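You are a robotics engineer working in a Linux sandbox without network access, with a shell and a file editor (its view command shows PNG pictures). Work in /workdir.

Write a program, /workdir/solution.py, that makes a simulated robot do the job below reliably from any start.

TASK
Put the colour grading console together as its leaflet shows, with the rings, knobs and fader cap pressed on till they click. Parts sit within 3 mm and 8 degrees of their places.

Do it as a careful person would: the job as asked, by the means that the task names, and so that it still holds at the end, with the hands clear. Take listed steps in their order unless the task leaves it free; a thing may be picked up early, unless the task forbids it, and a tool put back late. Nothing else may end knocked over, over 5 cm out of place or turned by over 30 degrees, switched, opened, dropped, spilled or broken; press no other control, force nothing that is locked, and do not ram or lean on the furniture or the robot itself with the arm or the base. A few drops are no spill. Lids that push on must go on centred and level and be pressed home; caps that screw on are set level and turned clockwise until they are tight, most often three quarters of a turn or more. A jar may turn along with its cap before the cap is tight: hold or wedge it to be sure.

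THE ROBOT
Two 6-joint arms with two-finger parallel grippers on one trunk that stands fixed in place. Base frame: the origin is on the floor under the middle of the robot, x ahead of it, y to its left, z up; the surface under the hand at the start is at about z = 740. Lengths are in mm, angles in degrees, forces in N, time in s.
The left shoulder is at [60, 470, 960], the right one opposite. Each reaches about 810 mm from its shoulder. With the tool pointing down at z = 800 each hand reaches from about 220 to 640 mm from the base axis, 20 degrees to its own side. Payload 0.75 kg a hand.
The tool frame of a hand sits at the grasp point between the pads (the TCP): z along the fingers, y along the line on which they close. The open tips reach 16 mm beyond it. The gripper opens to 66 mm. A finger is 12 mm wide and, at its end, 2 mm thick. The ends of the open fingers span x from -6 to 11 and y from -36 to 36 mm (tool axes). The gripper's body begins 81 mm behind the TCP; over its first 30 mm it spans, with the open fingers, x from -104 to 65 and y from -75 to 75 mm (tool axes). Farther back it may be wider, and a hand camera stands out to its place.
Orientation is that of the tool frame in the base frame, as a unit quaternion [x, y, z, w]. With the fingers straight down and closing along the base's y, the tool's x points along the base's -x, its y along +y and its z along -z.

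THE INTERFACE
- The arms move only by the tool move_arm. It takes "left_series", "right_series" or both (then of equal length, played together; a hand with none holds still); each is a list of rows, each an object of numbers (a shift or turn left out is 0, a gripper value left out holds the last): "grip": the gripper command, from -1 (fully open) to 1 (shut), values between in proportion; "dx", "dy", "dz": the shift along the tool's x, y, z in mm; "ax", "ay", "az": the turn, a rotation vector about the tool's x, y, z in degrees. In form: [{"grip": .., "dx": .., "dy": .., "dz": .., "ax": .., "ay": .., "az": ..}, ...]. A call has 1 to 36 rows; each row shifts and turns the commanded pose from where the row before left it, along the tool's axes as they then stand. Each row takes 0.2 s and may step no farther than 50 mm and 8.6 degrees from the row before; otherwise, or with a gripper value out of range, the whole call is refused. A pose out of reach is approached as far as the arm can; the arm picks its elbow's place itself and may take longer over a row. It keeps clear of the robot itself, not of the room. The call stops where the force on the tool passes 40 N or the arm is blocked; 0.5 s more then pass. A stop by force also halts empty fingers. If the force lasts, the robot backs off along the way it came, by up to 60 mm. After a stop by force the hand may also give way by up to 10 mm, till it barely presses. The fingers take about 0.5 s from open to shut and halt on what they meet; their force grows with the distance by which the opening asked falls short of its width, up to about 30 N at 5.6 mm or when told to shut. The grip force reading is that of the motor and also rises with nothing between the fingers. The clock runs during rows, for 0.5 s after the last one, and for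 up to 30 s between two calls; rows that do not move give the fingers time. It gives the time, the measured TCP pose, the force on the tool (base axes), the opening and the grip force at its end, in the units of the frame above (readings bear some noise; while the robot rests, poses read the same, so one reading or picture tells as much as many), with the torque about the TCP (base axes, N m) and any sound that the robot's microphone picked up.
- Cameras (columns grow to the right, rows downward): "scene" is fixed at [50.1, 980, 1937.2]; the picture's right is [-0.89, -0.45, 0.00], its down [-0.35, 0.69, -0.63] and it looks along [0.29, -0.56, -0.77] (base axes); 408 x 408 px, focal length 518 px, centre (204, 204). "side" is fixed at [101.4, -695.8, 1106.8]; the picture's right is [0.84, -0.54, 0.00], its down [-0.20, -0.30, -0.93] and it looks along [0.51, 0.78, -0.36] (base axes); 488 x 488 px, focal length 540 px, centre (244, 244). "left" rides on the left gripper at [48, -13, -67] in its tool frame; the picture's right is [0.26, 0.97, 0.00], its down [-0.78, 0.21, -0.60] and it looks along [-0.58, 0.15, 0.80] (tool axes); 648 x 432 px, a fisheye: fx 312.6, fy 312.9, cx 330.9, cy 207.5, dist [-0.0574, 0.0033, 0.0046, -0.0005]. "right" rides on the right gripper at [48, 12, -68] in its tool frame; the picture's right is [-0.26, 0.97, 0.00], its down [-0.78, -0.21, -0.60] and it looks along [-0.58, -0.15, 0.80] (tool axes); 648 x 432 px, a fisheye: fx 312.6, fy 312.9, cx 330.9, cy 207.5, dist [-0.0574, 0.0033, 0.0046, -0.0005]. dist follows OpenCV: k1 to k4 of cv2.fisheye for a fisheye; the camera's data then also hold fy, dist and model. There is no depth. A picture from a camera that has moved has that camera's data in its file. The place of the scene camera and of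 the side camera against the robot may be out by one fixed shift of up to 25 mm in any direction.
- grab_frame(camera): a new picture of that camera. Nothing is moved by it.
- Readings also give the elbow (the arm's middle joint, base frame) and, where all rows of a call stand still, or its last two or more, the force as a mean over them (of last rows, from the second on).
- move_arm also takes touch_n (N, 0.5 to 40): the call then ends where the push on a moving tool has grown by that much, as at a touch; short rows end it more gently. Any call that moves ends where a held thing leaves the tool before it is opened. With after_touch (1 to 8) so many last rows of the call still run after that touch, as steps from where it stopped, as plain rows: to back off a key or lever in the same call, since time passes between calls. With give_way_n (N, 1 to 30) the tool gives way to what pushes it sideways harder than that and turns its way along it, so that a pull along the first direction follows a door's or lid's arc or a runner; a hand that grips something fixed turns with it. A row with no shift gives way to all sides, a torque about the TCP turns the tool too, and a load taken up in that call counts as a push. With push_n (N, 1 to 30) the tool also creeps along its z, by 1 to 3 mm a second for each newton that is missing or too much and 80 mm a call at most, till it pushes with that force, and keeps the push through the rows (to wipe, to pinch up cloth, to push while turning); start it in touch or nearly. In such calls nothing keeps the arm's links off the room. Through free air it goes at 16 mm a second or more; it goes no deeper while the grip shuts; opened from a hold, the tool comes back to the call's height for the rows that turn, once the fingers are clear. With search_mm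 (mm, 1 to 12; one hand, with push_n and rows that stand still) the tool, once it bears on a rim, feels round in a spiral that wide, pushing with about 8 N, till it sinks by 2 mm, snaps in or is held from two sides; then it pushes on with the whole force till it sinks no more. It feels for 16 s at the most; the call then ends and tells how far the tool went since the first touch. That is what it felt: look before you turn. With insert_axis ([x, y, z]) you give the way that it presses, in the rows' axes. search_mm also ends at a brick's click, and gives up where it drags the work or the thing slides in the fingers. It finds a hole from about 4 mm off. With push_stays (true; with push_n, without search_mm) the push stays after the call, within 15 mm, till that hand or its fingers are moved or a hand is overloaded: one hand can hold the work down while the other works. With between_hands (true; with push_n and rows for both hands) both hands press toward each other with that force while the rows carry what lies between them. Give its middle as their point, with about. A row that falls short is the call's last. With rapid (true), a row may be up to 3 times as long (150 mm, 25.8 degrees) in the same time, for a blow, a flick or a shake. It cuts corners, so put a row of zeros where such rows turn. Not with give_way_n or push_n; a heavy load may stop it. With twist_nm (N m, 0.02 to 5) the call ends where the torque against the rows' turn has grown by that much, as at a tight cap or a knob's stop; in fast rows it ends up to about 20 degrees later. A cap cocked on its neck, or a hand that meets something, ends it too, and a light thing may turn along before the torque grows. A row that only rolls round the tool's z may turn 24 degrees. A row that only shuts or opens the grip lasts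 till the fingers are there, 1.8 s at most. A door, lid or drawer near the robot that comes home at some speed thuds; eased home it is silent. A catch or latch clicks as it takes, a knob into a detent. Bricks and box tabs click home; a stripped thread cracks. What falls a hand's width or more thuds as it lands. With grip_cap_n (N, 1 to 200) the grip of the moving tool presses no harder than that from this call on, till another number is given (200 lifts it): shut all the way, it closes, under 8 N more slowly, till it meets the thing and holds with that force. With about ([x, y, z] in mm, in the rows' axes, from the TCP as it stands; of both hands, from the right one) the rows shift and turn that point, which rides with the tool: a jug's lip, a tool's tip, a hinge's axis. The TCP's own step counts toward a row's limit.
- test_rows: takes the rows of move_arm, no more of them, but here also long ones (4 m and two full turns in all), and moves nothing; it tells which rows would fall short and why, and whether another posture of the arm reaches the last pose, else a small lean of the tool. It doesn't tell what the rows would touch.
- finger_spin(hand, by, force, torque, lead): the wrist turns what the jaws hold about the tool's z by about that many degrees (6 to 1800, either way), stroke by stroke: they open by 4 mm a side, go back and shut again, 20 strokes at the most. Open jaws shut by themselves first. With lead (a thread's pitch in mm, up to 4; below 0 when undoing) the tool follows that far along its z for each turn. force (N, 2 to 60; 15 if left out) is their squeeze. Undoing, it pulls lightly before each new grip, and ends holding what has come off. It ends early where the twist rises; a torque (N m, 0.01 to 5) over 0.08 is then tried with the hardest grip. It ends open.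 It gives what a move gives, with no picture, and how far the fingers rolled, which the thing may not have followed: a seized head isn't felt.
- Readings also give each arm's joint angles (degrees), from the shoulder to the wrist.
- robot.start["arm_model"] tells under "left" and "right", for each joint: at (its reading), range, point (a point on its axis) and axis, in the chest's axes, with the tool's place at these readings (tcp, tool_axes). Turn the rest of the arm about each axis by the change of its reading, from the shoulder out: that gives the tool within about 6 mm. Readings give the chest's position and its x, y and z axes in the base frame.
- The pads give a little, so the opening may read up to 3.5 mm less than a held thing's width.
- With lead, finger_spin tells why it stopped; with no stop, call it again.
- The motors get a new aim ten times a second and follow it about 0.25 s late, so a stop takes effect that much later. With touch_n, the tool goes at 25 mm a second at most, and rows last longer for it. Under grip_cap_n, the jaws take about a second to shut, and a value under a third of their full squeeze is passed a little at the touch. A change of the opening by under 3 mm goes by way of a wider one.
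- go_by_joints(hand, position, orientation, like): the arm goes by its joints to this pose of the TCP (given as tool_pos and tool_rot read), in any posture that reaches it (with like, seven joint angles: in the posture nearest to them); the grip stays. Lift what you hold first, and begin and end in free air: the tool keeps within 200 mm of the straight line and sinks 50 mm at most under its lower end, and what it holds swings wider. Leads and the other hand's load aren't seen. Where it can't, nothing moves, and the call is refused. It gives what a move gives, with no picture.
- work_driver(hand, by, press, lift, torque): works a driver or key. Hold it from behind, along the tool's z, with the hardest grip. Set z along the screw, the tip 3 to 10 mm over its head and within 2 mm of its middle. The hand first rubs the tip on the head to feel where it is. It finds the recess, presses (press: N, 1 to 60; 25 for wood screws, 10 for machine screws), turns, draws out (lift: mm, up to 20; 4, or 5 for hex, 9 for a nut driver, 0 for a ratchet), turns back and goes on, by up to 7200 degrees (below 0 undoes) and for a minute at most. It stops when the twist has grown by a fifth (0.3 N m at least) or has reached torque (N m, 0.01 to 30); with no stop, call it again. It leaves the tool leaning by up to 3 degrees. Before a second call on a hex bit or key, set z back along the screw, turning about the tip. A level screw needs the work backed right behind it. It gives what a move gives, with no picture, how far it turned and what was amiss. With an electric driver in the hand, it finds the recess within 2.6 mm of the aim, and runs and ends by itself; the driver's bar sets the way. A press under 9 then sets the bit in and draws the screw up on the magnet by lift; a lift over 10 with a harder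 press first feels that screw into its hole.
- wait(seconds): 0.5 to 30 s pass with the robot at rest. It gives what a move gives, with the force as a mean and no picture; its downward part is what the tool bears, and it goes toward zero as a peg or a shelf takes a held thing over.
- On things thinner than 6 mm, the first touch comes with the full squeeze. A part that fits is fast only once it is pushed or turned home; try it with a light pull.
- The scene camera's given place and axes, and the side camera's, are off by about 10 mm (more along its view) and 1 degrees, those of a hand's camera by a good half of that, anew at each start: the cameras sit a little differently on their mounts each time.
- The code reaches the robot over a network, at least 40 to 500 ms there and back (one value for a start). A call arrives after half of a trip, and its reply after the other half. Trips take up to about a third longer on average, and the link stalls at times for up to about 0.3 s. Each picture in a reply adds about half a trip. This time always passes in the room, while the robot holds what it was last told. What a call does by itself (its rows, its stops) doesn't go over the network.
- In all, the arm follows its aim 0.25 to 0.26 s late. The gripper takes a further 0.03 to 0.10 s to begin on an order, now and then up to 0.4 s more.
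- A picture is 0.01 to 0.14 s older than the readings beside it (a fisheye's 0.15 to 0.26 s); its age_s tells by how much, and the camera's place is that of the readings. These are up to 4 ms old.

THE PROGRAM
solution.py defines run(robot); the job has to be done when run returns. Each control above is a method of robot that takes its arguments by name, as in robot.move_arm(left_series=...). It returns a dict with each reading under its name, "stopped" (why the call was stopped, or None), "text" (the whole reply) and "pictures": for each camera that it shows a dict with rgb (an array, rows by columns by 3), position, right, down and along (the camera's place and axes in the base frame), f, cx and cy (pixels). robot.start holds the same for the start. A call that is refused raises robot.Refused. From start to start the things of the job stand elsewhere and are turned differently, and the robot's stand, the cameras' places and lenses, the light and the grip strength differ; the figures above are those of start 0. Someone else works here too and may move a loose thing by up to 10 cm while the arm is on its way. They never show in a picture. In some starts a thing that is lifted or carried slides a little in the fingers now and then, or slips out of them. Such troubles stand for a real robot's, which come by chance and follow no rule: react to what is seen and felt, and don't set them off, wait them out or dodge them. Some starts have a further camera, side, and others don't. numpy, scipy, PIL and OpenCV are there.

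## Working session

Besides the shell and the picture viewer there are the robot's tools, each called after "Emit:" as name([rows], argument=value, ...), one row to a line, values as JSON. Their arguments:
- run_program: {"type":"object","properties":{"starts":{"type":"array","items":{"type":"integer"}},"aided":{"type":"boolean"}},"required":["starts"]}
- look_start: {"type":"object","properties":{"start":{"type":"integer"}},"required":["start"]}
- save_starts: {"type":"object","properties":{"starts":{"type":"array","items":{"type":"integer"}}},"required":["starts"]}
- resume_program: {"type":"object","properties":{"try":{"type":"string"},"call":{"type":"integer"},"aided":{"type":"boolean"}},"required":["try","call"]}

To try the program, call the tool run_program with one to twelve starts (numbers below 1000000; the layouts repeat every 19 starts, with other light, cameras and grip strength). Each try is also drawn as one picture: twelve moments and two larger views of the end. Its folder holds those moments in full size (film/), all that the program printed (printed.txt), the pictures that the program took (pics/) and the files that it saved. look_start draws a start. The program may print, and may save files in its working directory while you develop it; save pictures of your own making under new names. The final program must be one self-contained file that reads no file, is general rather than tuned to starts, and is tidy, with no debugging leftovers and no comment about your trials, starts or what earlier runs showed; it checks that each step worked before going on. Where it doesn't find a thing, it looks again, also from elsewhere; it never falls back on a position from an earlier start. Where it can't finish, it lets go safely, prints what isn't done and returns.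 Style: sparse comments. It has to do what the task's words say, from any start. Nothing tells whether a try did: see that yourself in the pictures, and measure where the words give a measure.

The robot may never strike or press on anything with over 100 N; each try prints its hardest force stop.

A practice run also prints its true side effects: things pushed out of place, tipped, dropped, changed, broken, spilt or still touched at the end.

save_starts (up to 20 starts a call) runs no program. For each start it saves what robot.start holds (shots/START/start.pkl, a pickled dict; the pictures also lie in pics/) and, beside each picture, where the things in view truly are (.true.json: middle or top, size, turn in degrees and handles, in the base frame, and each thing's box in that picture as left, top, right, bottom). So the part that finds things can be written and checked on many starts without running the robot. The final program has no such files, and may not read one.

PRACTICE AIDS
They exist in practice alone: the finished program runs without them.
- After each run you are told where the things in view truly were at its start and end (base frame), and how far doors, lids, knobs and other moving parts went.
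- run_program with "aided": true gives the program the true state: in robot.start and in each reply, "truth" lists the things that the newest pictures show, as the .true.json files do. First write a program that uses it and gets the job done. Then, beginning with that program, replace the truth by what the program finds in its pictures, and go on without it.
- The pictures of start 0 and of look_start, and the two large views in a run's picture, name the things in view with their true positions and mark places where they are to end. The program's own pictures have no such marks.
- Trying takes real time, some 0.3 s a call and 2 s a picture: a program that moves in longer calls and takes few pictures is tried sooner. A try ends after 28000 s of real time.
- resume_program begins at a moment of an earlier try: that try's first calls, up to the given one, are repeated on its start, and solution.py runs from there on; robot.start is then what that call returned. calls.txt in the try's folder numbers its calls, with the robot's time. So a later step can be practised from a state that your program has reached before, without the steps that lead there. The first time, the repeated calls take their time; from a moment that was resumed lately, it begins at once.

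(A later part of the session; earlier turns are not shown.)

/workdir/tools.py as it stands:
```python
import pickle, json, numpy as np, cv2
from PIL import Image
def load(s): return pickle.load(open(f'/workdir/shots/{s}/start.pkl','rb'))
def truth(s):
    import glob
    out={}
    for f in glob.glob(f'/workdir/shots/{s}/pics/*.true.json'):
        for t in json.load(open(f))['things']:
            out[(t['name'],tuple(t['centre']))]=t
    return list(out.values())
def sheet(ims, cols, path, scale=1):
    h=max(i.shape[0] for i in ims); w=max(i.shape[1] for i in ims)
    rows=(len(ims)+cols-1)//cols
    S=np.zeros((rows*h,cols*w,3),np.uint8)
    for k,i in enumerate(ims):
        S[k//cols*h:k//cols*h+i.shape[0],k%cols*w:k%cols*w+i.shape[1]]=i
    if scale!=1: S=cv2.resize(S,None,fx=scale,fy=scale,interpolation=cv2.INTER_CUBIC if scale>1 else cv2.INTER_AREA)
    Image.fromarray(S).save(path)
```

View /workdir/tmp/a.png

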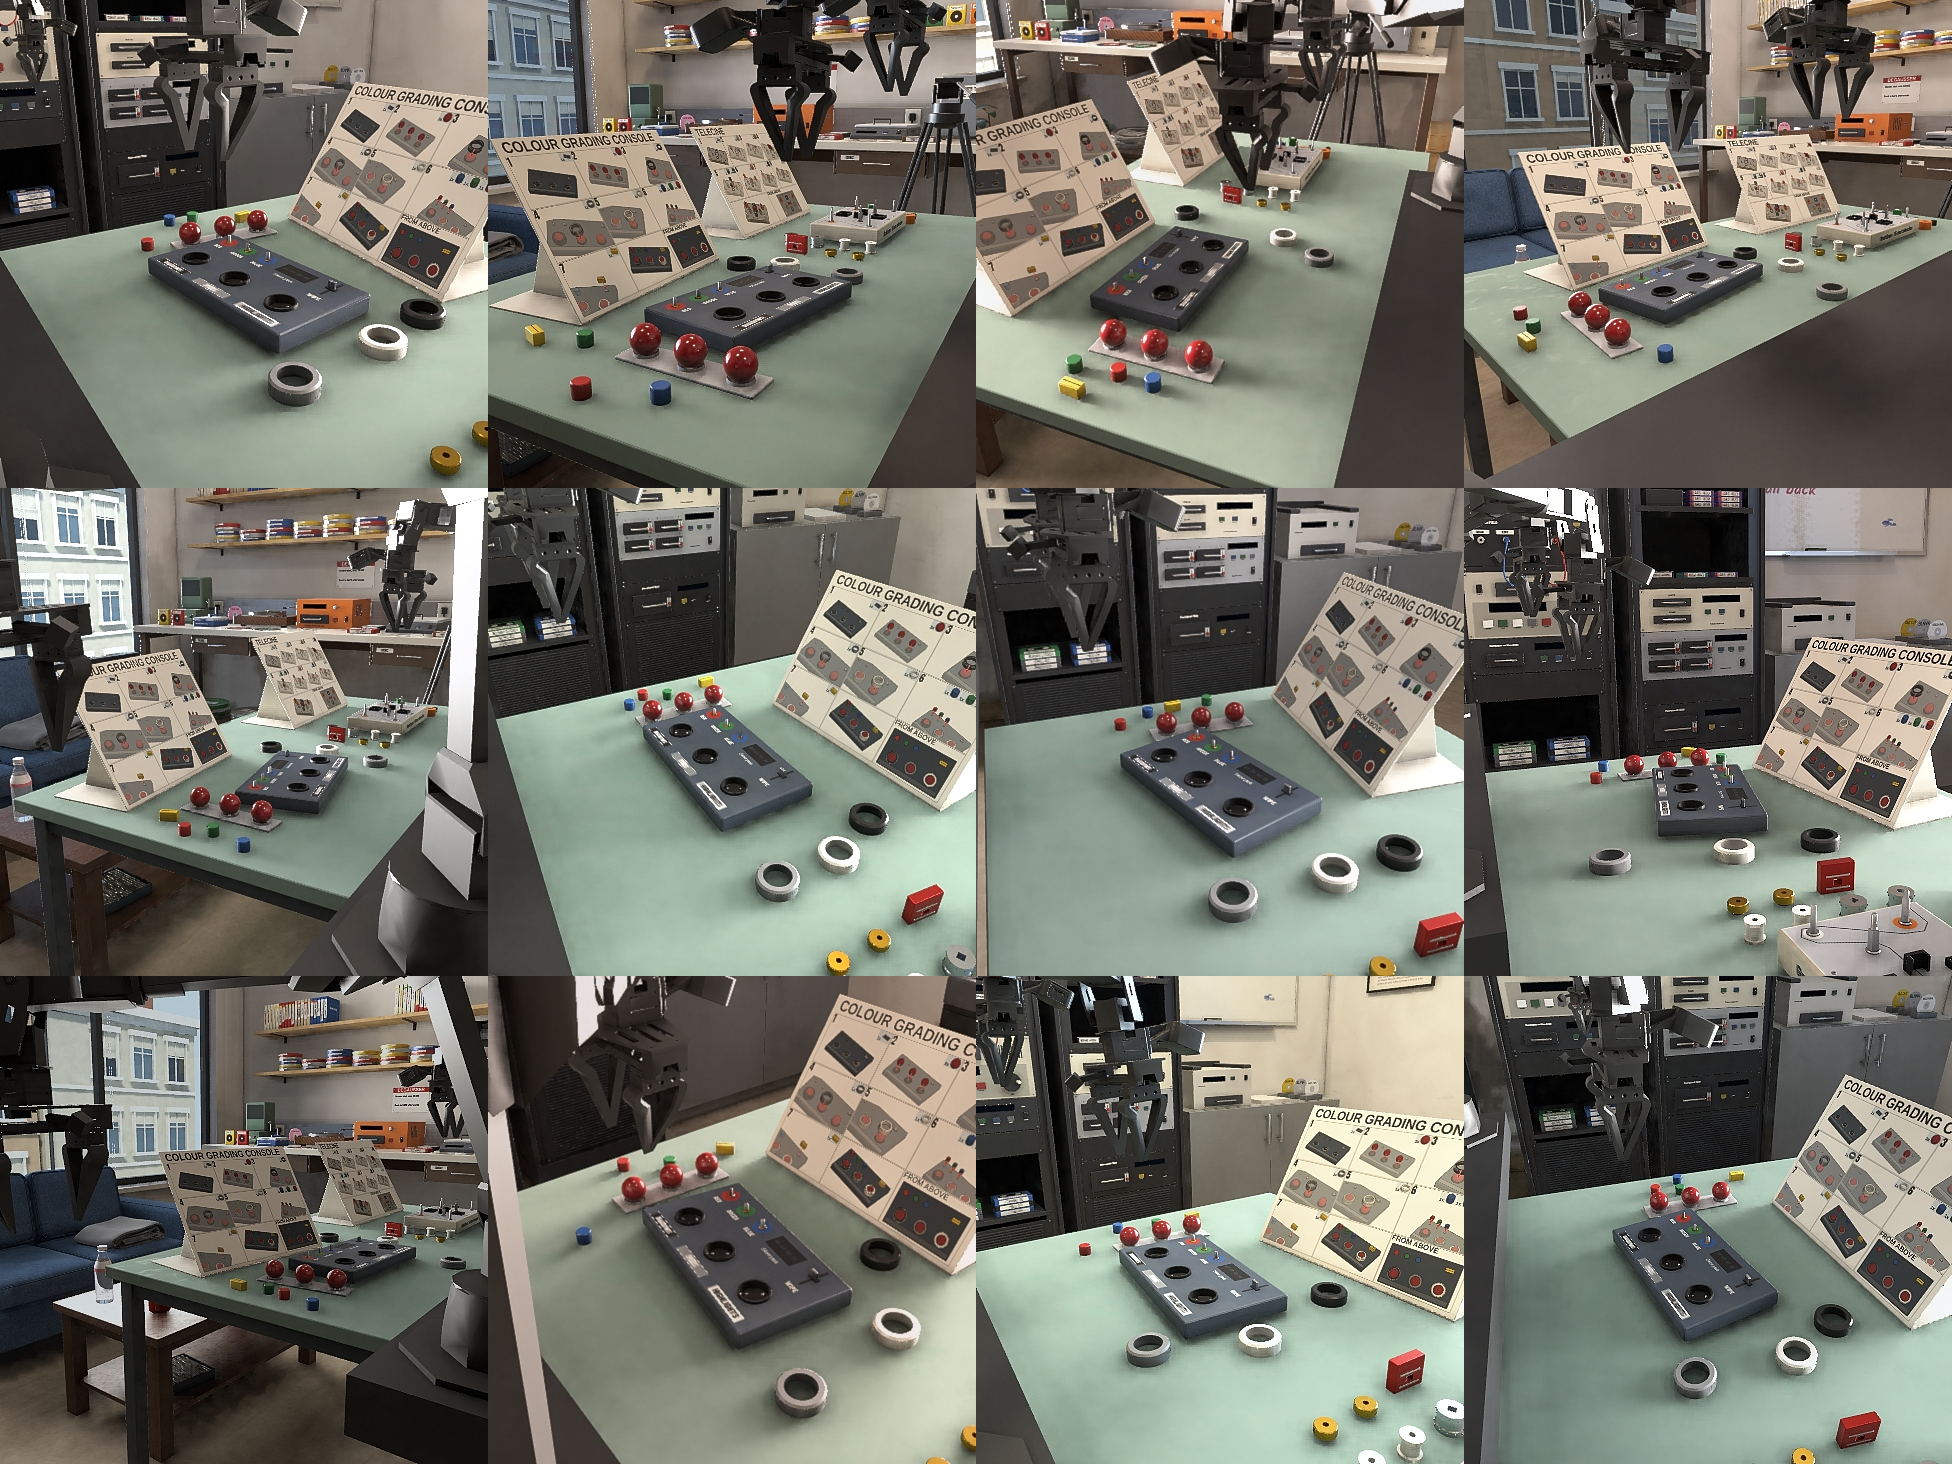

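View /workdir/tmp/b.png

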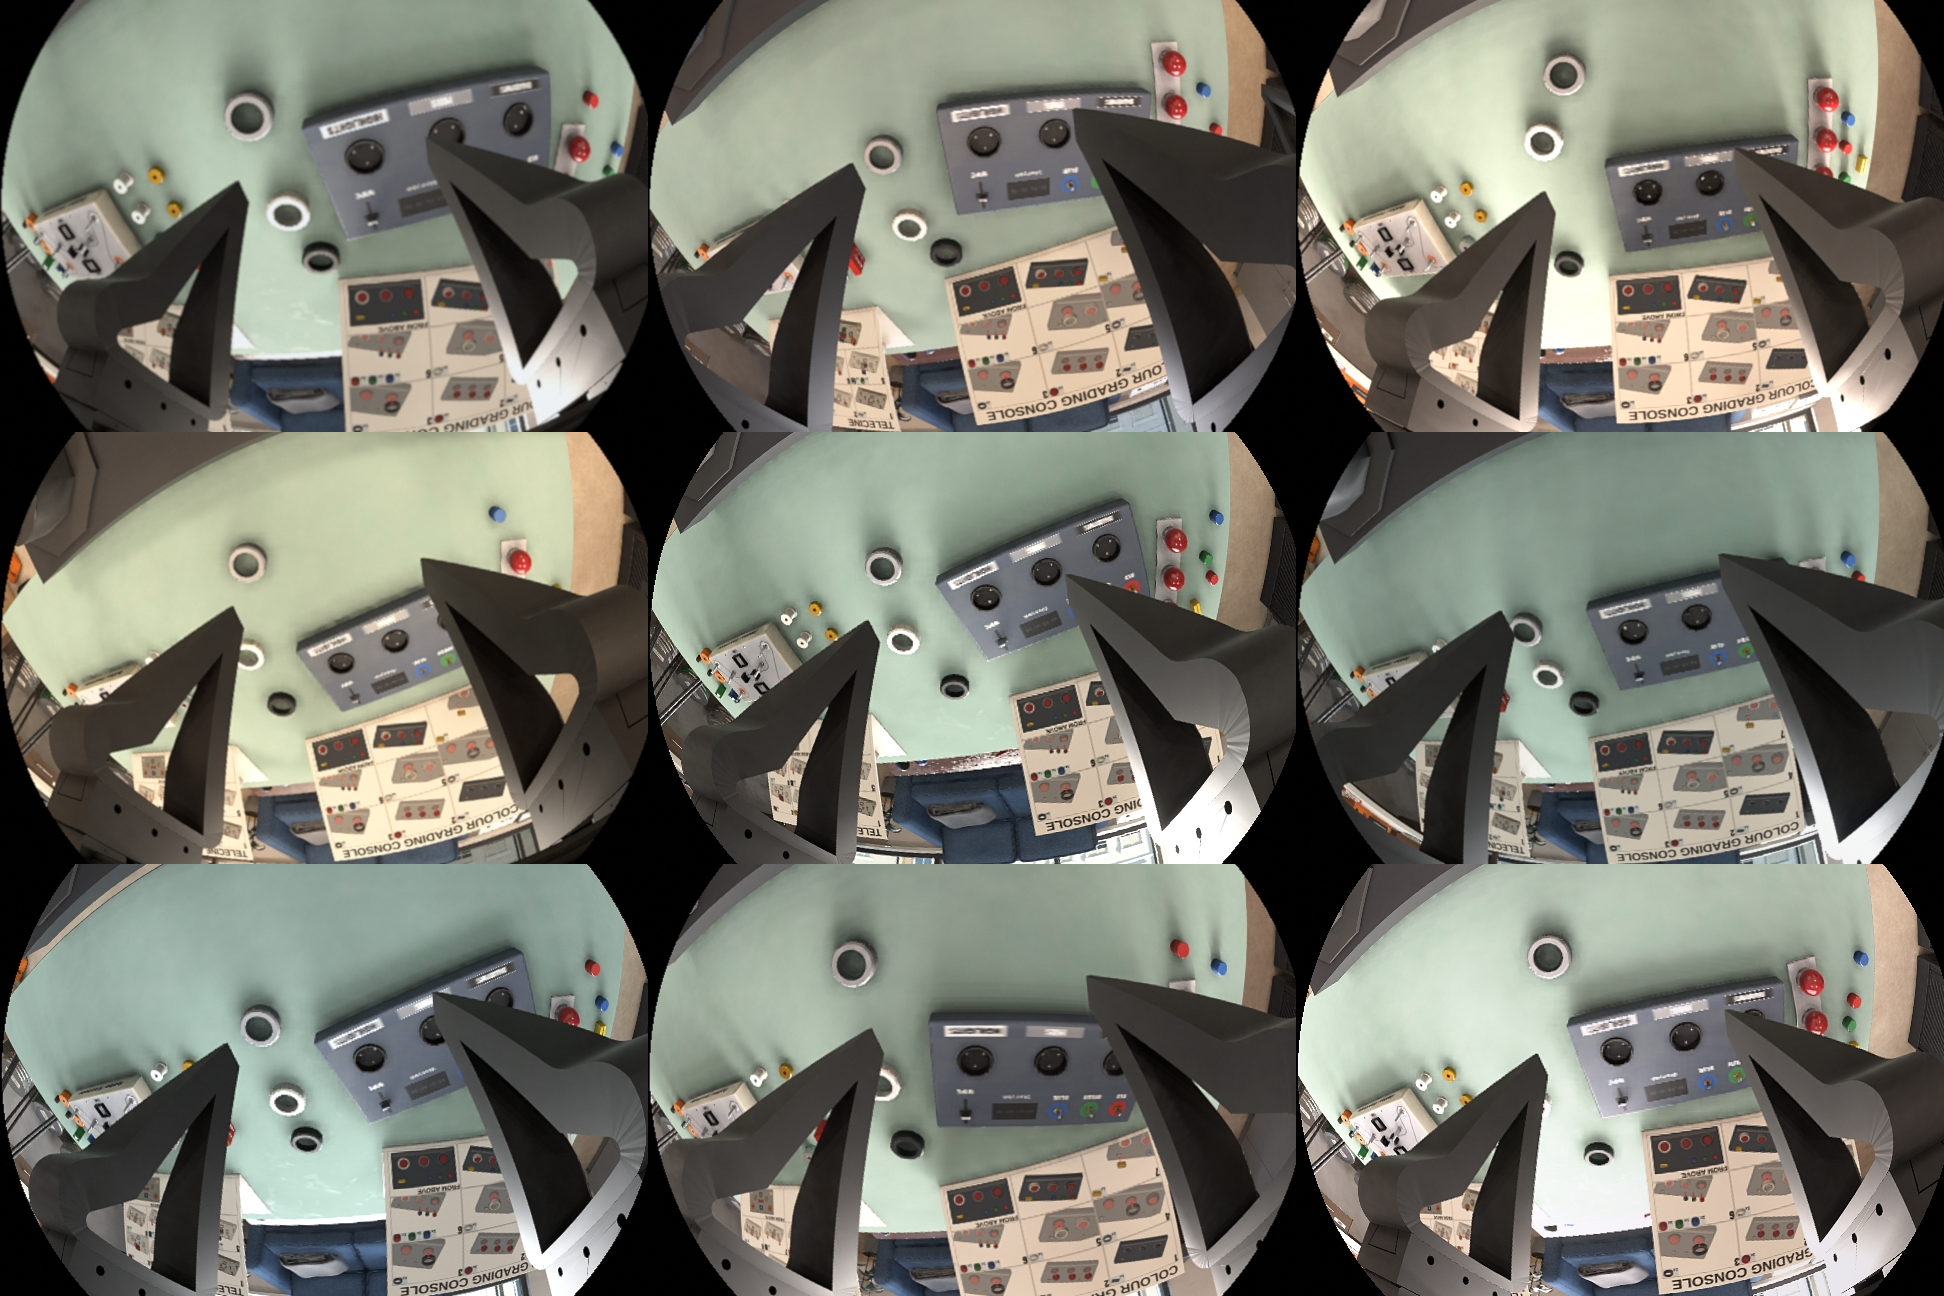

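View /workdir/tmp/c.png

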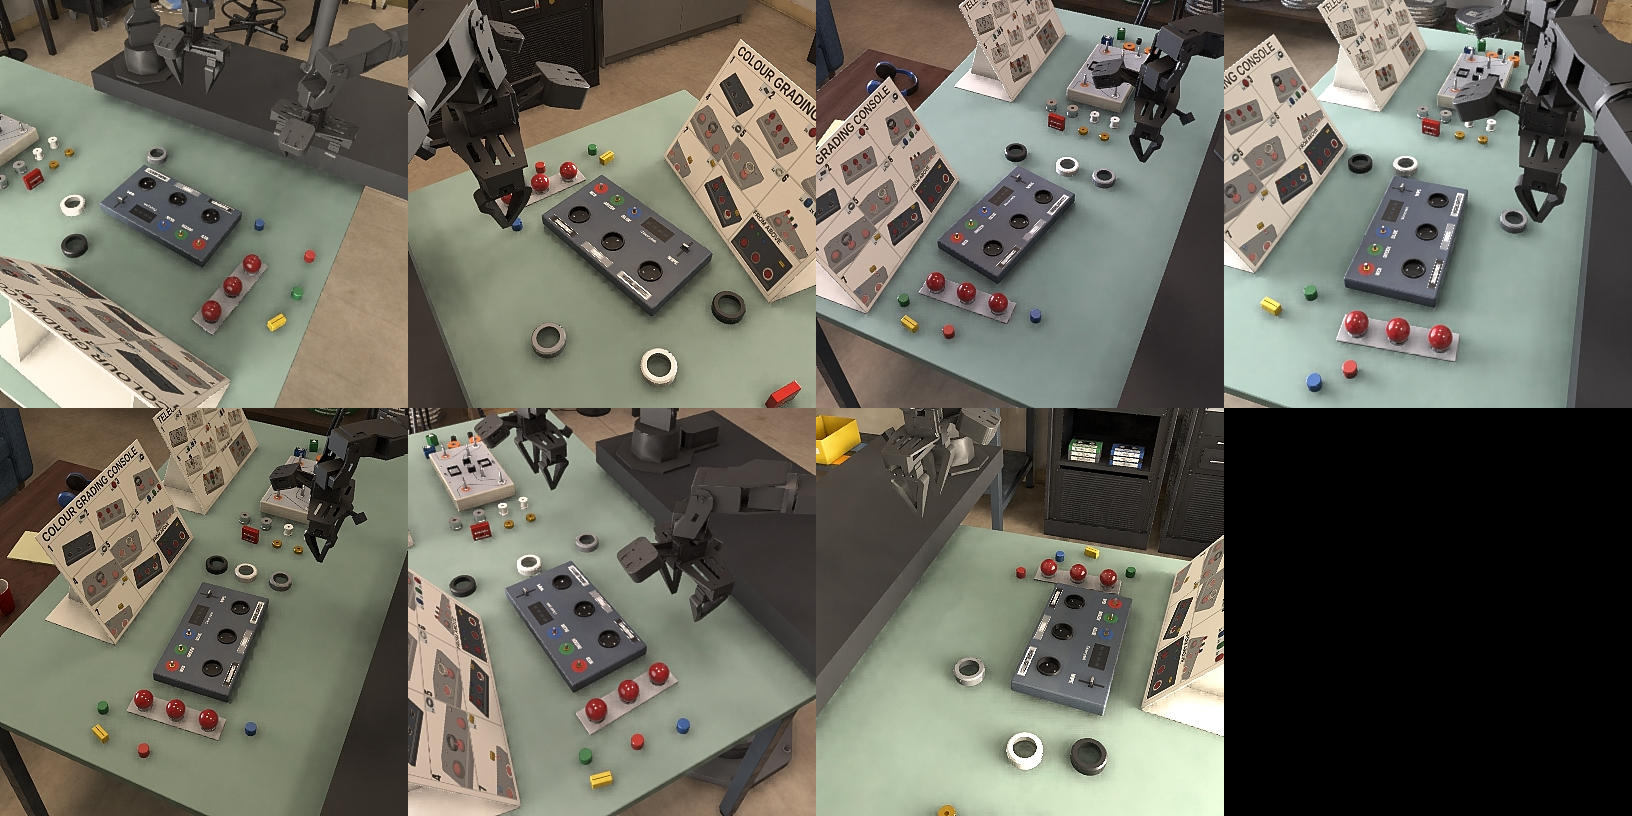

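```bash
cd /workdir; cat > solution.py <<'E'
import numpy as np, pickle
from scipy.spatial.transform import Rotation as Rot
DOWN=np.diag([-1.,1,-1])
def pose(r,h): return np.array(r[h+'_tool_pos'],float), Rot.from_quat(r[h+'_tool_rot']).as_matrix()
def rows_to(p0,R0,p1,R1,step=40,astep=7):
    rv=Rot.from_matrix(R0.T@R1).as_rotvec()
    n=max(1,int(np.ceil(max(np.linalg.norm(p1-p0)/step,np.degrees(np.linalg.norm(rv))/astep))))
    rows=[];R=R0
    for i in range(n):
        d=R.T@(p1-p0)/n;a=np.degrees(rv)/n
        rows.append(dict(dx=d[0],dy=d[1],dz=d[2],ax=a[0],ay=a[1],az=a[2]))
        R=R@Rot.from_rotvec(rv/n).as_matrix()
    return [{k:float(v) for k,v in r.items()} for r in rows]
def run(robot):
    log=[]
    r=robot.start
    print(r.keys()); print(r['truth'])
    def mv(h,rows,**k):
        r=robot.move_arm(**{h+'_series':rows},**k); log.append(r)
        print(r['time'],r[h+'_tool_pos'],r[h+'_tool_rot'],r[h+'_ft_force'],r['stopped'],list(r.get('pictures',{})))
        return r
    h='right'
    p,R=pose(r,h)
    r=mv(h,rows_to(p,R,np.array([450,-100,900.]),DOWN))
    print(r['text']); print(r.keys())
    for i in range(3): r=mv(h,[{}])
    for i in range(4): r=mv(h,[{'dx':1}])
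    for i in range(4): r=mv(h,[{'dx':-1}])
    g=robot.grab_frame(camera=h); print(g.keys(), g['text']); log.append(g)
    for tgt in ([480,-100,850],[540,-190,830],[540,-20,830],[420,-315,800]):
        p,R=pose(r,h)
        r=mv(h,rows_to(p,R,np.array(tgt,float),DOWN))
        g=robot.grab_frame(camera=h); log.append(g)
    print(robot.test_rows(left_series=[{'dy':-500}])['text'])
    h='left'
    r=robot.go_by_joints(hand=h,position=[450,200,900],orientation=[0,1,0,0]); print(r['text'])
    for tgt in ([480,180,850],[570,234,800],[658,182,800]):
        p,R=pose(r,h)
        r=mv(h,rows_to(p,R,np.array(tgt,float),DOWN))
        g=robot.grab_frame(camera=h); log.append(g)
    pickle.dump(log,open('log.pkl','wb'))
E
```

```text
(no output)
```

Emit:
run_program(starts=[0], aided=true)

```text
start 0: the program ran to its end; ended at 24 s after 29 calls; force stops 0; side effects: none; picture: runs/002_start0/film.png
truly, at the start (base frame, mm): grading console case middle [488.0, -100.0, 763.0], turned -84.0 degrees; trackball middle [504.0, 117.0, 765.0], turned -93.0 degrees; trackball middle [574.0, 113.0, 765.0], turned -93.0 degrees; trackball middle [644.0, 109.0, 765.0], turned -93.0 degrees; black trackball ring middle [636.0, -288.0, 749.0], turned 94.0 degrees; grey trackball ring middle [399.0, -315.0, 749.0], turned 110.0 degrees; white trackball ring middle [539.0, -309.0, 749.0], turned 102.0 degrees; red trim knob middle [434.0, 145.0, 749.0], turned 115.0 degrees; green trim knob middle [571.0, 234.0, 749.0], turned 87.0 degrees; blue trim knob middle [523.0, 242.0, 749.0], turned 87.0 degrees; yellow fader cap middle [658.0, 182.0, 749.0], turned 6.0 degrees; brass thumb nut middle [440.0, -475.0, 747.0], turned 90.0 degrees; brass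 thumb nut middle [500.0, -475.0, 747.0], turned 90.0 degrees; red film gate middle [575.0, -468.0, 760.0], turned -5.0 degrees; white guide roller middle [433.0, -540.0, 752.0], turned -90.0 degrees; white guide roller middle [491.0, -540.0, 752.0], turned -90.0 degrees
truly, at the end (base frame, mm): grading console case middle [488.0, -100.0, 763.0], turned -84.0 degrees; trackball middle [504.0, 117.0, 765.0], turned -93.0 degrees; trackball middle [574.0, 113.0, 765.0], turned -93.0 degrees; trackball middle [644.0, 109.0, 765.0], turned -93.0 degrees; black trackball ring middle [636.0, -288.0, 749.0], turned 94.0 degrees; grey trackball ring middle [399.0, -315.0, 749.0], turned 110.0 degrees; white trackball ring middle [539.0, -309.0, 749.0], turned 102.0 degrees; red trim knob middle [434.0, 145.0, 749.0], turned 115.0 degrees; green trim knob middle [571.0, 234.0, 749.0], turned 87.0 degrees; blue trim knob middle [523.0, 242.0, 749.0], turned 87.0 degrees; yellow fader cap middle [658.0, 182.0, 749.0], turned 6.0 degrees; ball rest middle [574.0, 113.0, 744.0], turned -93.0 degrees; brass thumb nut middle [440.0, -475.0, 747.0], turned 90.0 degrees; brass thumb nut middle [500.0, -475.0, 747.0], turned 90.0 degrees; red film gate middle [575.0, -468.0, 760.0], turned -5.0 degrees; white guide roller middle [433.0, -540.0, 752.0], turned -90.0 degrees
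es', 'left_elbow', 'right_tool_pos', 'right_tool_rot', 'right_ft_force', 'right_ft_torque', 'right_opening', 'right_finger_force', 'right_joint angles', 'right_elbow', "right joints allow a turn about the tool's z of", 'chest position', 'chest axes', 'truth', 'pictures'])
2.6 [450.7, -101.6, 902.4] [0.0, 1.0, 0.001, 0.001] [-14.9, -14.5, -1.7] None []
3.4 [450.6, -101.2, 902.2] [0.0, 1.0, 0.001, 0.001] [-14.6, -12.2, -0.9] None []
4.3 [450.7, -101.0, 902.2] [0.0, 1.0, 0.001, 0.001] [-13.6, -11.7, -1.8] None []
5.1 [450.3, -101.0, 902.4] [0.0, 1.0, 0.001, 0.001] [-10.2, -10.4, -2.0] None []
6.0 [449.8, -100.4, 902.5] [0.0, 1.0, 0.001, 0.001] [-0.1, -0.2, 1.5] None []
6.8 [449.7, -100.4, 902.3] [0.0, 1.0, 0.001, 0.001] [4.3, 2.9, 3.3] None []
7.7 [447.9, -99.8, 900.9] [0.0, 1.0, -0.001, 0.0] [7.9, 6.4, 3.2] None []
8.5 [447.8, -99.8, 900.7] [0.0, 1.0, -0.001, -0.001] [3.8, 2.7, 3.5] None []
9.4 [447.8, -99.8, 900.6] [0.0, 1.0, -0.001, -0.001] [-5.6, -5.1, -0.2] None []
10.2 [447.8, -99.8, 900.6] [0.0, 1.0, -0.001, -0.001] [-4.5, -5.8, 0.6] None []
11.0 [448.1, -99.9, 901.0] [0.0, 1.0, -0.001, -0.001] [-14.8, -12.4, -3.1] None []
dict_keys(['stopped', 'text', 'taken', 'truth', 'pictures']) taken
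12.3 [479.2, -100.7, 851.2] [0.001, 1.0, -0.002, -0.003] [-15.7, -14.5, -0.1] None []
13.8 [543.8, -186.0, 833.0] [0.001, 1.0, 0.005, 0.005] [-3.2, -1.6, 2.6] None []
15.2 [542.4, -107.6, 828.8] [-0.001, 1.0, 0.004, 0.005] [-12.9, -9.7, 1.6] None []
17.7 [416.1, -311.9, 791.4] [0.002, 1.0, -0.003, -0.012] [11.1, 5.1, -5.0] None []
every row is in reach
time: 20.3
left_tool_pos: [450.5, 201.4, 898.5]
left_tool_rot: [0.002, 1.0, 0.003, -0.002]
left_ft_force: [2.7, -0.9, 4.1]
left_ft_torque: [0.16, 0.24, 0.0]
left_opening: 65.8
left_finger_force: 0.0
left_joint angles: [34.6, 27.7, 0.0, 81.7, -0.1, 70.9, 34.4]
left_elbow: [218.8, 360.4, 1199.3]
right_tool_pos: [415.2, -313.5, 791.8]
right_tool_rot: [0.002, 1.0, -0.003, -0.01]
right_ft_force: [10.4, 5.4, -5.5]
right_ft_torque: [-0.04, 0.18, -0.05]
right_opening: 66.2
right_finger_force: 0.1
right_joint angles: [23.7, 25.4, 0.0, 110.1, 0.3, 45.8, 23.6]
right_elbow: [225.7, -397.6, 1204.0]
chest position: [-0.0, 0.1, 960.0]
chest axes: [[1.0, 0.0, 0.0], [0.0, 1.0, 0.0], [0.0, 0.0, 1.0]]
21.3 [475.3, 182.5, 846.8] [-0.003, 1.0, 0.005, -0.006] [-12.0, 9.3, 1.7] None []
22.8 [573.0, 232.1, 797.7] [0.001, 1.0, -0.002, 0.0] [-20.2, 8.8, 1.8] None []
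24.1 [605.9, 213.9, 797.7] [0.002, 1.0, -0.002, 0.0] [-20.1, 10.1, 2.0] None []
```

```bash
cd /workdir; ls -R runs/002_start0 | head -50; head -c 6000 runs/002_start0/printed.txt; echo; cat runs/002_start0/calls.txt | head -40
```

```text
runs/002_start0:
calls.txt
film
film.png
log.pkl
pics
printed.txt
solution.py

runs/002_start0/film:
00_0s.png
01_0s.png
02_5s.png
03_5s.png
04_10s.png
05_10s.png
06_16s.png
07_16s.png
08_21s.png
09_21s.png
10_24s.png
11_24s.png

runs/002_start0/pics:
000_left.json
000_left.png
000_right.json
000_right.png
000_scene.json
000_scene.png
000_side.json
000_side.png
015_right.json
015_right.png
017_right.json
017_right.png
019_right.json
019_right.png
021_right.json
021_right.png
024_right.json
024_right.png
029_left.json
029_left.png
031_left.json
031_left.png
033_left.json
033_left.png
dict_keys(['stopped', 'text', 'time', 'left_tool_pos', 'left_tool_rot', 'left_ft_force', 'left_ft_torque', 'left_opening', 'left_finger_force', 'left_joint angles', 'left_elbow', 'right_tool_pos', 'right_tool_rot', 'right_ft_force', 'right_ft_torque', 'right_opening', 'right_finger_force', 'right_joint angles', 'right_elbow', 'chest position', 'chest axes', 'truth', 'pictures', 'arm_model'])
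[{'name': 'grading console case', 'centre': [488.0, -100.0, 763.0], 'size': [300.0, 170.0, 46.0], 'yaw': -84.0, 'tilt': 0, 'foot_top_z': [740.0, 786.0]}, {'name': 'trackball', 'centre': [504.0, 117.0, 765.0], 'size': [40.0, 40.0, 40.0], 'yaw': -93.0, 'tilt': 0, 'foot_top_z': [745.0, 785.0]}, {'name': 'trackball', 'centre': [574.0, 113.0, 765.0], 'size': [40.0, 40.0, 40.0], 'yaw': -93.0, 'tilt': 0, 'foot_top_z': [745.0, 785.0]}, {'name': 'trackball', 'centre': [644.0, 109.0, 765.0], 'size': [40.0, 40.0, 40.0], 'yaw': -93.0, 'tilt': 0, 'foot_top_z': [745.0, 785.0]}, {'name': 'black trackball ring', 'centre': [636.0, -288.0, 749.0], 'size': [57.0, 57.0, 18.0], 'yaw': 94.0, 'tilt': 0, 'foot_top_z': [740.0, 758.0]}, {'name': 'grey trackball ring', 'centre': [399.0, -315.0, 749.0], 'size': [57.0, 57.0, 18.0], 'yaw': 110.0, 'tilt': 0, 'foot_top_z': [740.0, 758.0]}, {'name': 'white trackball ring', 'centre': [539.0, -309.0, 749.0], 'size': [57.0, 57.0, 18.0], 'yaw': 102.0, 'tilt': 0, 'foot_top_z': [740.0, 758.0]}, {'name': 'red trim knob', 'centre': [434.0, 145.0, 749.0], 'size': [22.0, 22.0, 19.0], 'yaw': 115.0, 'tilt': 0, 'foot_top_z': [740.0, 759.0]}, {'name': 'green trim knob', 'centre': [571.0, 234.0, 749.0], 'size': [22.0, 22.0, 19.0], 'yaw': 87.0, 'tilt': 0, 'foot_top_z': [740.0, 759.0]}, {'name': 'blue trim knob', 'centre': [523.0, 242.0, 749.0], 'size': [22.0, 22.0, 19.0], 'yaw': 87.0, 'tilt': 0, 'foot_top_z': [740.0, 759.0]}, {'name': 'yellow fader cap', 'centre': [658.0, 182.0, 749.0], 'size': [34.0, 16.0, 19.0], 'yaw': 6.0, 'tilt': 0, 'foot_top_z': [740.0, 759.0]}, {'name': 'brass thumb nut', 'centre': [440.0, -475.0, 747.0], 'size': [25.0, 25.0, 14.0], 'yaw': 90.0, 'tilt': 0, 'foot_top_z': [740.0, 754.0]}, {'name': 'brass thumb nut', 'centre': [500.0, -475.0, 747.0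], 'size': [25.0, 25.0, 14.0], 'yaw': 90.0, 'tilt': 0, 'foot_top_z': [740.0, 754.0]}, {'name': 'red film gate', 'centre': [575.0, -468.0, 760.0], 'size': [46.0, 14.0, 40.0], 'yaw': -5.0, 'tilt': 0, 'foot_top_z': [740.0, 780.0]}, {'name': 'white guide roller', 'centre': [433.0, -540.0, 752.0], 'size': [23.0, 24.0, 24.0], 'yaw': -90.0, 'tilt': 0, 'foot_top_z': [740.0, 764.0]}, {'name': 'white guide roller', 'centre': [491.0, -540.0, 752.0], 'size': [23.0, 24.0, 24.0], 'yaw': -90.0, 'tilt': 0, 'foot_top_z': [740.0, 764.0]}]
1.7 [450.2, -102.1, 902.1] [0.0, 1.0, 0.0, 0.001] [-15.2, -14.6, -3.2] None []
time: 1.7
left_tool_pos: [420.9, 761.8, 995.4]
left_tool_rot: [-0.001, 1.0, -0.005, -0.004]
left_ft_force: [1.8, 1.4, 1.0]
left_ft_torque: [-0.09, 0.16, -0.04]
left_opening: 65.8
left_finger_force: 0.0
left_joint angles: [-39.0, 22.0, 0.0, 71.9, 0.1, 86.9, -39.0]
left_elbow: [188.5, 575.7, 1216.6]
right_tool_pos: [450.2, -102.1, 902.1]
right_tool_rot: [0.0, 1.0, 0.0, 0.001]
right_ft_force: [-15.2, -14.6, -3.2]
right_ft_torque: [0.13, -0.25, 0.07]
right_opening: 66.2
right_finger_force: 0.2
right_joint angles: [43.3, 40.4, 0.0, 58.8, 0.0, 80.7, 43.3]
right_elbow: [235.9, -304.7, 1149.1]
right joints allow a turn about the tool's z of: [130.0, -210.0]
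chest position: [-0.0, 0.1, 960.0]
chest axes: [[1.0, 0.0, 0.0], [0.0, 1.0, 0.0], [0.0, 0.0, 1.0]]
dict_keys(['stopped', 'text', 'time', 'left_tool_pos', 'left_tool_rot', 'left_ft_force', 'left_ft_torque', 'left_opening', 'left_finger_force', 'left_joint angles', 'left_elbow', 'right_tool_pos', 'right_tool_rot', 'right_ft_force', 'right_ft_torque', 'right_opening', 'right_finger_force', 'right_joint angles', 'right_elbow', "right joints allow a turn about the tool's z of", 'chest position', 'chest axes', 'truth', 'pictures'])
2.6 [450.7, -101.6, 902.4] [0.0, 1.0, 0.001, 0.001] [-14.9, -14.5, -1.7] None []
3.4 [450.6, -101.2, 902.2] [0.0, 1.0, 0.001, 0.001] [-14.6, -12.2, -0.9] None []
4.3 [450.7, -101.0, 902.2] [0.0, 1.0, 0.001, 0.001] [-13.6, -11.7, -1.8] None []
5.1 [450.3, -101.0, 902.4] [0.0, 1.0, 0.001, 0.001] [-10.2, -10.4, -2.0] None []
6.0 [449.8, -100.4, 902.5] [0.0, 1.0, 0.001, 0.001] [-0.1, -0.2, 1.5] None []
6.8 [449.7, -100.4, 902.3] [0.0, 1.0, 0.001, 0.001] [4.3, 2.9, 3.3] None []
7.7 [447.9, -99.8, 900.9] [0.0, 1.0, -0.001, 0.0] [7.9, 6.4, 3.2] None []
8.5 [447.8, -99.8, 900.7] [0.0, 1.0, -0.001, -0.001] [3.8, 2.7, 3.5] None []
9.4 [447.8, -99.8, 900.6] [0.0, 1.0, -0.001, -0.001] [-5.6, -5.1, -0.2] None []
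10.2 [447.8, -99.8, 900.6] [0.0, 1.0, -0.001, -0.001] [-4.5, -5.8, 0.6] None []
11.0 [448.1, -99.9, 901.0] [0.0, 1.0, -0.001, -0.001] [-14.8, -12.4, -3.1] None []
dict_keys(['stopped', 'text', 'taken', 'truth', 'pictures']) taken
12.3 [479.2, -100.7, 851.2] [0.001, 1.0, -0.002, -0.003] [-15.7, -14.5, -0.1] None []
13.8 [543.8, -186.0, 833.0] [0.001, 1.0, 0.005, 0.005] [-3.2, -1.6, 2.6] None []
15.2 [542.4, -107.6, 828.8] [-0.001, 1.0, 0.004, 0.005] [-12.9, -9.7, 1.6] None []
17.7 [416.1, -311.9, 791.4] [0.002, 1.0, -0.003, -0.012] [11.1, 5.1, -5.0] None []
every row is in reach
time: 20.3
left_tool_pos: [450.5, 201.4, 898.5]
left_tool_rot: [0.002, 1.0, 0.003, -0.002]
left_ft_force: [2.7, -0.9, 4.1]
left_ft_torque: [0.16, 0.24, 0.0]
left_opening: 65.8
left_finger_force: 0.0
left_joint angles: [34.6, 27.7, 0.0, 81.7, -0.1, 70.9, 34.4]
left_elbow: [218.8, 360.4, 1199.3]
right_tool_pos: [415.2, -313.5, 791.8]
right_tool_rot: [0.002, 1.0, -0.003, -0.01]
right_ft_force: [10.4, 5.4, -5.5]
right_ft_torque: [-0.04, 0.18, -0.05]
right_opening: 66.2
right_finger_force: 0.1
right_joint angles: [23.7, 25.4, 0.0, 110.1, 0.3, 45.8, 23.6]
right_elbow: [225.7, -397.6, 1204.0]
chest position: [-0.0, 0.1, 960.0]
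chest axes: [[1.0, 0.0, 0.0], [0.0, 1.0, 0.0], [0.0, 0.0, 1.0]]
21.3 [475.3, 182.5, 846
1 1.7 s move_arm
2 2.6 s move_arm
3 3.4 s move_arm
4 4.3 s move_arm
5 5.1 s move_arm
6 6.0 s move_arm
7 6.8 s move_arm
8 7.7 s move_arm
9 8.5 s move_arm
10 9.4 s move_arm
11 10.2 s move_arm
12 11.0 s move_arm
13 11.2 s grab_frame
14 12.3 s move_arm
15 12.5 s grab_frame
16 13.8 s move_arm
17 13.9 s grab_frame
18 15.2 s move_arm
19 15.4 s grab_frame
20 17.7 s move_arm
21 17.8 s grab_frame
22 18.0 s test_rows
23 20.3 s go_by_joints
24 21.3 s move_arm
25 21.5 s grab_frame
26 22.8 s move_arm
27 22.9 s grab_frame
28 24.1 s move_arm
29 24.2 s grab_frame
```

View /workdir/runs/002_start0/film.png

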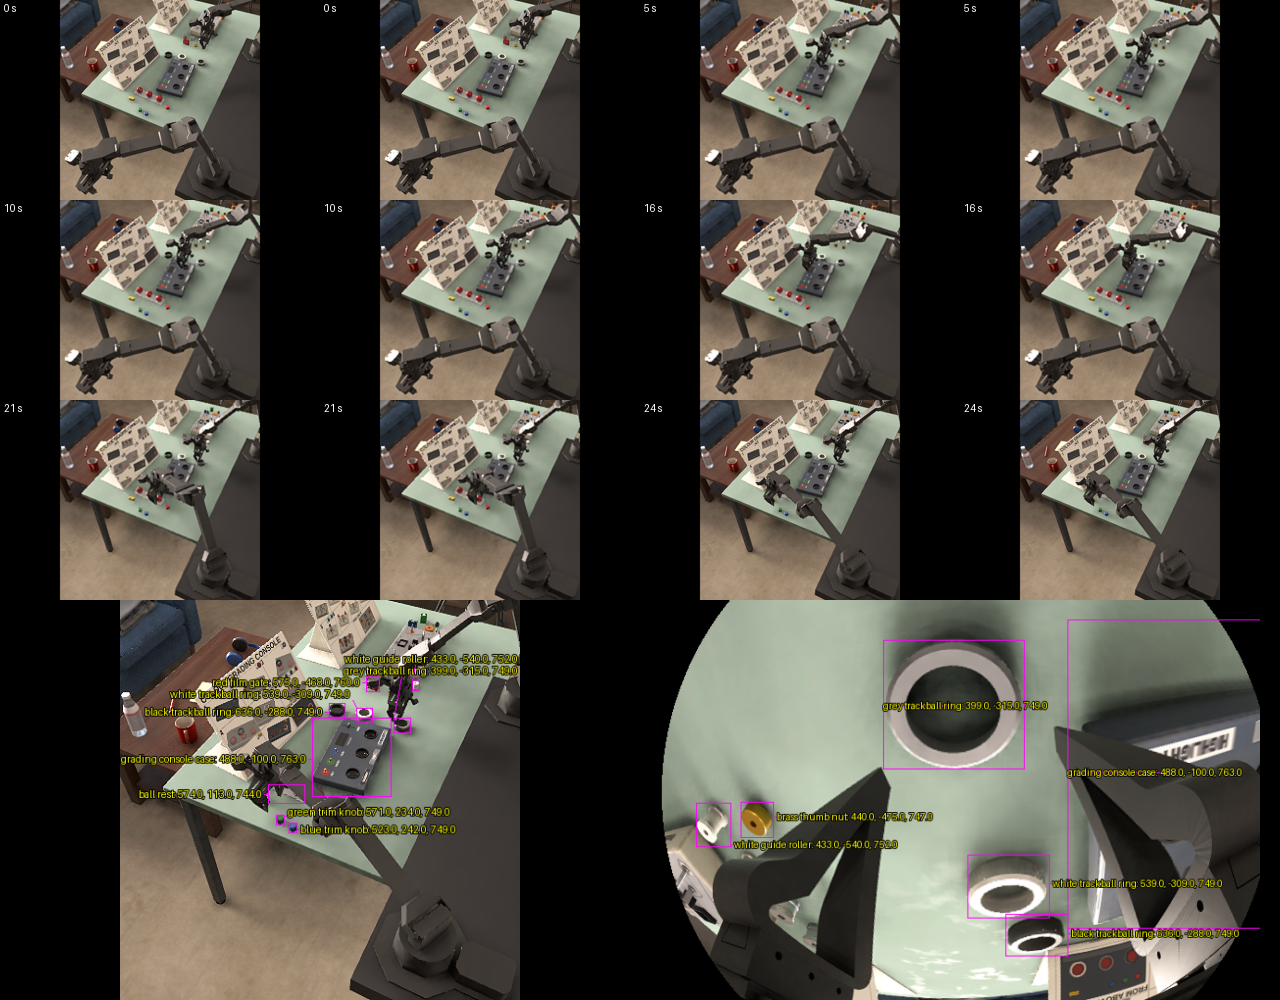

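```bash
cd /workdir; python3 -c "
from tools import *
from scipy.spatial.transform import Rotation as Rot
ims=[np.array(Image.open('runs/002_start0/pics/%s.png'%n).convert('RGB')) for n in ['015_right','017_right','019_right','021_right','029_left','031_left']]
sheet(ims,2,'tmp/a.png',1.4)
for s in range(19):
    d=load(s)
    o=''
    for h in ['left','right']:
        p=np.array(d[h+'_tool_pos']);R=Rot.from_quat(d[h+'_tool_rot']).as_matrix();c=d['pictures'][h]
        o+=' %s %s %s %s f%.1f %.1f %.1f|'%(h,(R.T@(c['position']-p)).round(0),(R.T@c['along']).round(2),(R.T@c['right']).round(2),c['f'],c['cx'],c['cy'])
    print(s,o,c['dist'])
"
```

```text
0  left [ 48. -13. -67.] [-0.58  0.15  0.8 ] [0.26 0.97 0.  ] f312.6 330.9 207.5| right [ 48.  13. -69.] [-0.58 -0.15  0.8 ] [-0.26  0.97  0.  ] f312.6 330.9 207.5| [-0.0574  0.0033  0.0046 -0.0005]
1  left [ 48. -13. -68.] [-0.58  0.15  0.8 ] [ 0.25  0.97 -0.  ] f312.6 330.9 207.5| right [ 47.  13. -68.] [-0.58 -0.15  0.8 ] [-0.26  0.97  0.  ] f312.6 330.9 207.5| [-0.0574  0.0033  0.0046 -0.0005]
2  left [ 48. -12. -68.] [-0.58  0.15  0.8 ] [0.26 0.97 0.  ] f312.6 330.9 207.5| right [ 48.  12. -69.] [-0.58 -0.15  0.8 ] [-0.26  0.97 -0.  ] f312.6 330.9 207.5| [-0.0574  0.0033  0.0046 -0.0005]
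3  left [ 48. -13. -67.] [-0.58  0.15  0.8 ] [ 0.26  0.97 -0.  ] f312.6 330.9 207.5| right [ 48.  13. -69.] [-0.58 -0.15  0.8 ] [-0.26  0.97  0.  ] f312.6 330.9 207.5| [-0.0574  0.0033  0.0046 -0.0005]
4  left [ 48. -13. -67.] [-0.58  0.15  0.8 ] [ 0.26  0.97 -0.  ] f312.6 330.9 207.5| right [ 48.  12. -68.] [-0.58 -0.15  0.8 ] [-0.26  0.97 -0.  ] f312.6 330.9 207.5| [-0.0574  0.0033  0.0046 -0.0005]
5  left [ 47. -13. -68.] [-0.58  0.15  0.8 ] [0.26 0.97 0.  ] f312.6 330.9 207.5| right [ 48.  13. -69.] [-0.58 -0.15  0.8 ] [-0.26  0.97  0.  ] f312.6 330.9 207.5| [-0.0574  0.0033  0.0046 -0.0005]
6  left [ 47. -13. -68.] [-0.58  0.15  0.8 ] [ 0.26  0.97 -0.  ] f312.6 330.9 207.5| right [ 48.  13. -69.] [-0.58 -0.15  0.8 ] [-0.25  0.97  0.  ] f312.6 330.9 207.5| [-0.0574  0.0033  0.0046 -0.0005]
7  left [ 48. -12. -68.] [-0.58  0.15  0.8 ] [0.26 0.97 0.  ] f312.6 330.9 207.5| right [ 48.  12. -68.] [-0.58 -0.15  0.8 ] [-0.26  0.97 -0.  ] f312.6 330.9 207.5| [-0.0574  0.0033  0.0046 -0.0005]
8  left [ 48. -13. -67.] [-0.58  0.15  0.8 ] [0.26 0.97 0.  ] f312.6 330.9 207.5| right [ 47.  13. -69.] [-0.58 -0.15  0.8 ] [-0.25  0.97  0.  ] f312.6 330.9 207.5| [-0.0574  0.0033  0.0046 -0.0005]
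9  left [ 47. -12. -68.] [-0.58  0.15  0.8 ] [0.26 0.97 0.  ] f312.6 330.9 207.5| right [ 48.  13. -68.] [-0.58 -0.15  0.8 ] [-0.26  0.97 -0.  ] f312.6 330.9 207.5| [-0.0574  0.0033  0.0046 -0.0005]
10  left [ 47. -13. -68.] [-0.58  0.15  0.8 ] [0.26 0.97 0.  ] f312.6 330.9 207.5| right [ 48.  13. -69.] [-0.58 -0.15  0.8 ] [-0.26  0.97  0.  ] f312.6 330.9 207.5| [-0.0574  0.0033  0.0046 -0.0005]
11  left [ 48. -13. -68.] [-0.58  0.15  0.8 ] [ 0.26  0.97 -0.  ] f312.6 330.9 207.5| right [ 47.  13. -69.] [-0.58 -0.15  0.8 ] [-0.26  0.97  0.  ] f312.6 330.9 207.5| [-0.0574  0.0033  0.0046 -0.0005]
12  left [ 47. -12. -68.] [-0.58  0.15  0.8 ] [ 0.26  0.97 -0.  ] f312.6 330.9 207.5| right [ 47.  12. -69.] [-0.58 -0.15  0.8 ] [-0.26  0.97  0.  ] f312.6 330.9 207.5| [-0.0574  0.0033  0.0046 -0.0005]
13  left [ 48. -13. -67.] [-0.57  0.15  0.8 ] [ 0.26  0.97 -0.  ] f312.6 330.9 207.5| right [ 47.  12. -68.] [-0.58 -0.15  0.8 ] [-0.26  0.97  0.  ] f312.6 330.9 207.5| [-0.0574  0.0033  0.0046 -0.0005]
14  left [ 48. -13. -67.] [-0.58  0.15  0.8 ] [0.26 0.97 0.  ] f312.6 330.9 207.5| right [ 47.  12. -68.] [-0.58 -0.15  0.8 ] [-0.26  0.97  0.  ] f312.6 330.9 207.5| [-0.0574  0.0033  0.0046 -0.0005]
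15  left [ 47. -12. -67.] [-0.58  0.15  0.8 ] [ 0.26  0.97 -0.  ] f312.6 330.9 207.5| right [ 48.  13. -69.] [-0.58 -0.15  0.8 ] [-0.26  0.97 -0.  ] f312.6 330.9 207.5| [-0.0574  0.0033  0.0046 -0.0005]
16  left [ 48. -12. -68.] [-0.58  0.15  0.8 ] [ 0.26  0.97 -0.  ] f312.6 330.9 207.5| right [ 48.  12. -68.] [-0.58 -0.15  0.8 ] [-0.26  0.97  0.  ] f312.6 330.9 207.5| [-0.0574  0.0033  0.0046 -0.0005]
17  left [ 48. -12. -67.] [-0.58  0.15  0.8 ] [ 0.26  0.97 -0.  ] f312.6 330.9 207.5| right [ 48.  12. -68.] [-0.58 -0.15  0.8 ] [-0.26  0.97 -0.  ] f312.6 330.9 207.5| [-0.0574  0.0033  0.0046 -0.0005]
18  left [ 48. -12. -67.] [-0.58  0.15  0.8 ] [0.25 0.97 0.  ] f312.6 330.9 207.5| right [ 48.  13. -69.] [-0.58 -0.15  0.8 ] [-0.26  0.97 -0.  ] f312.6 330.9 207.5| [-0.0574  0.0033  0.0046 -0.0005]
```

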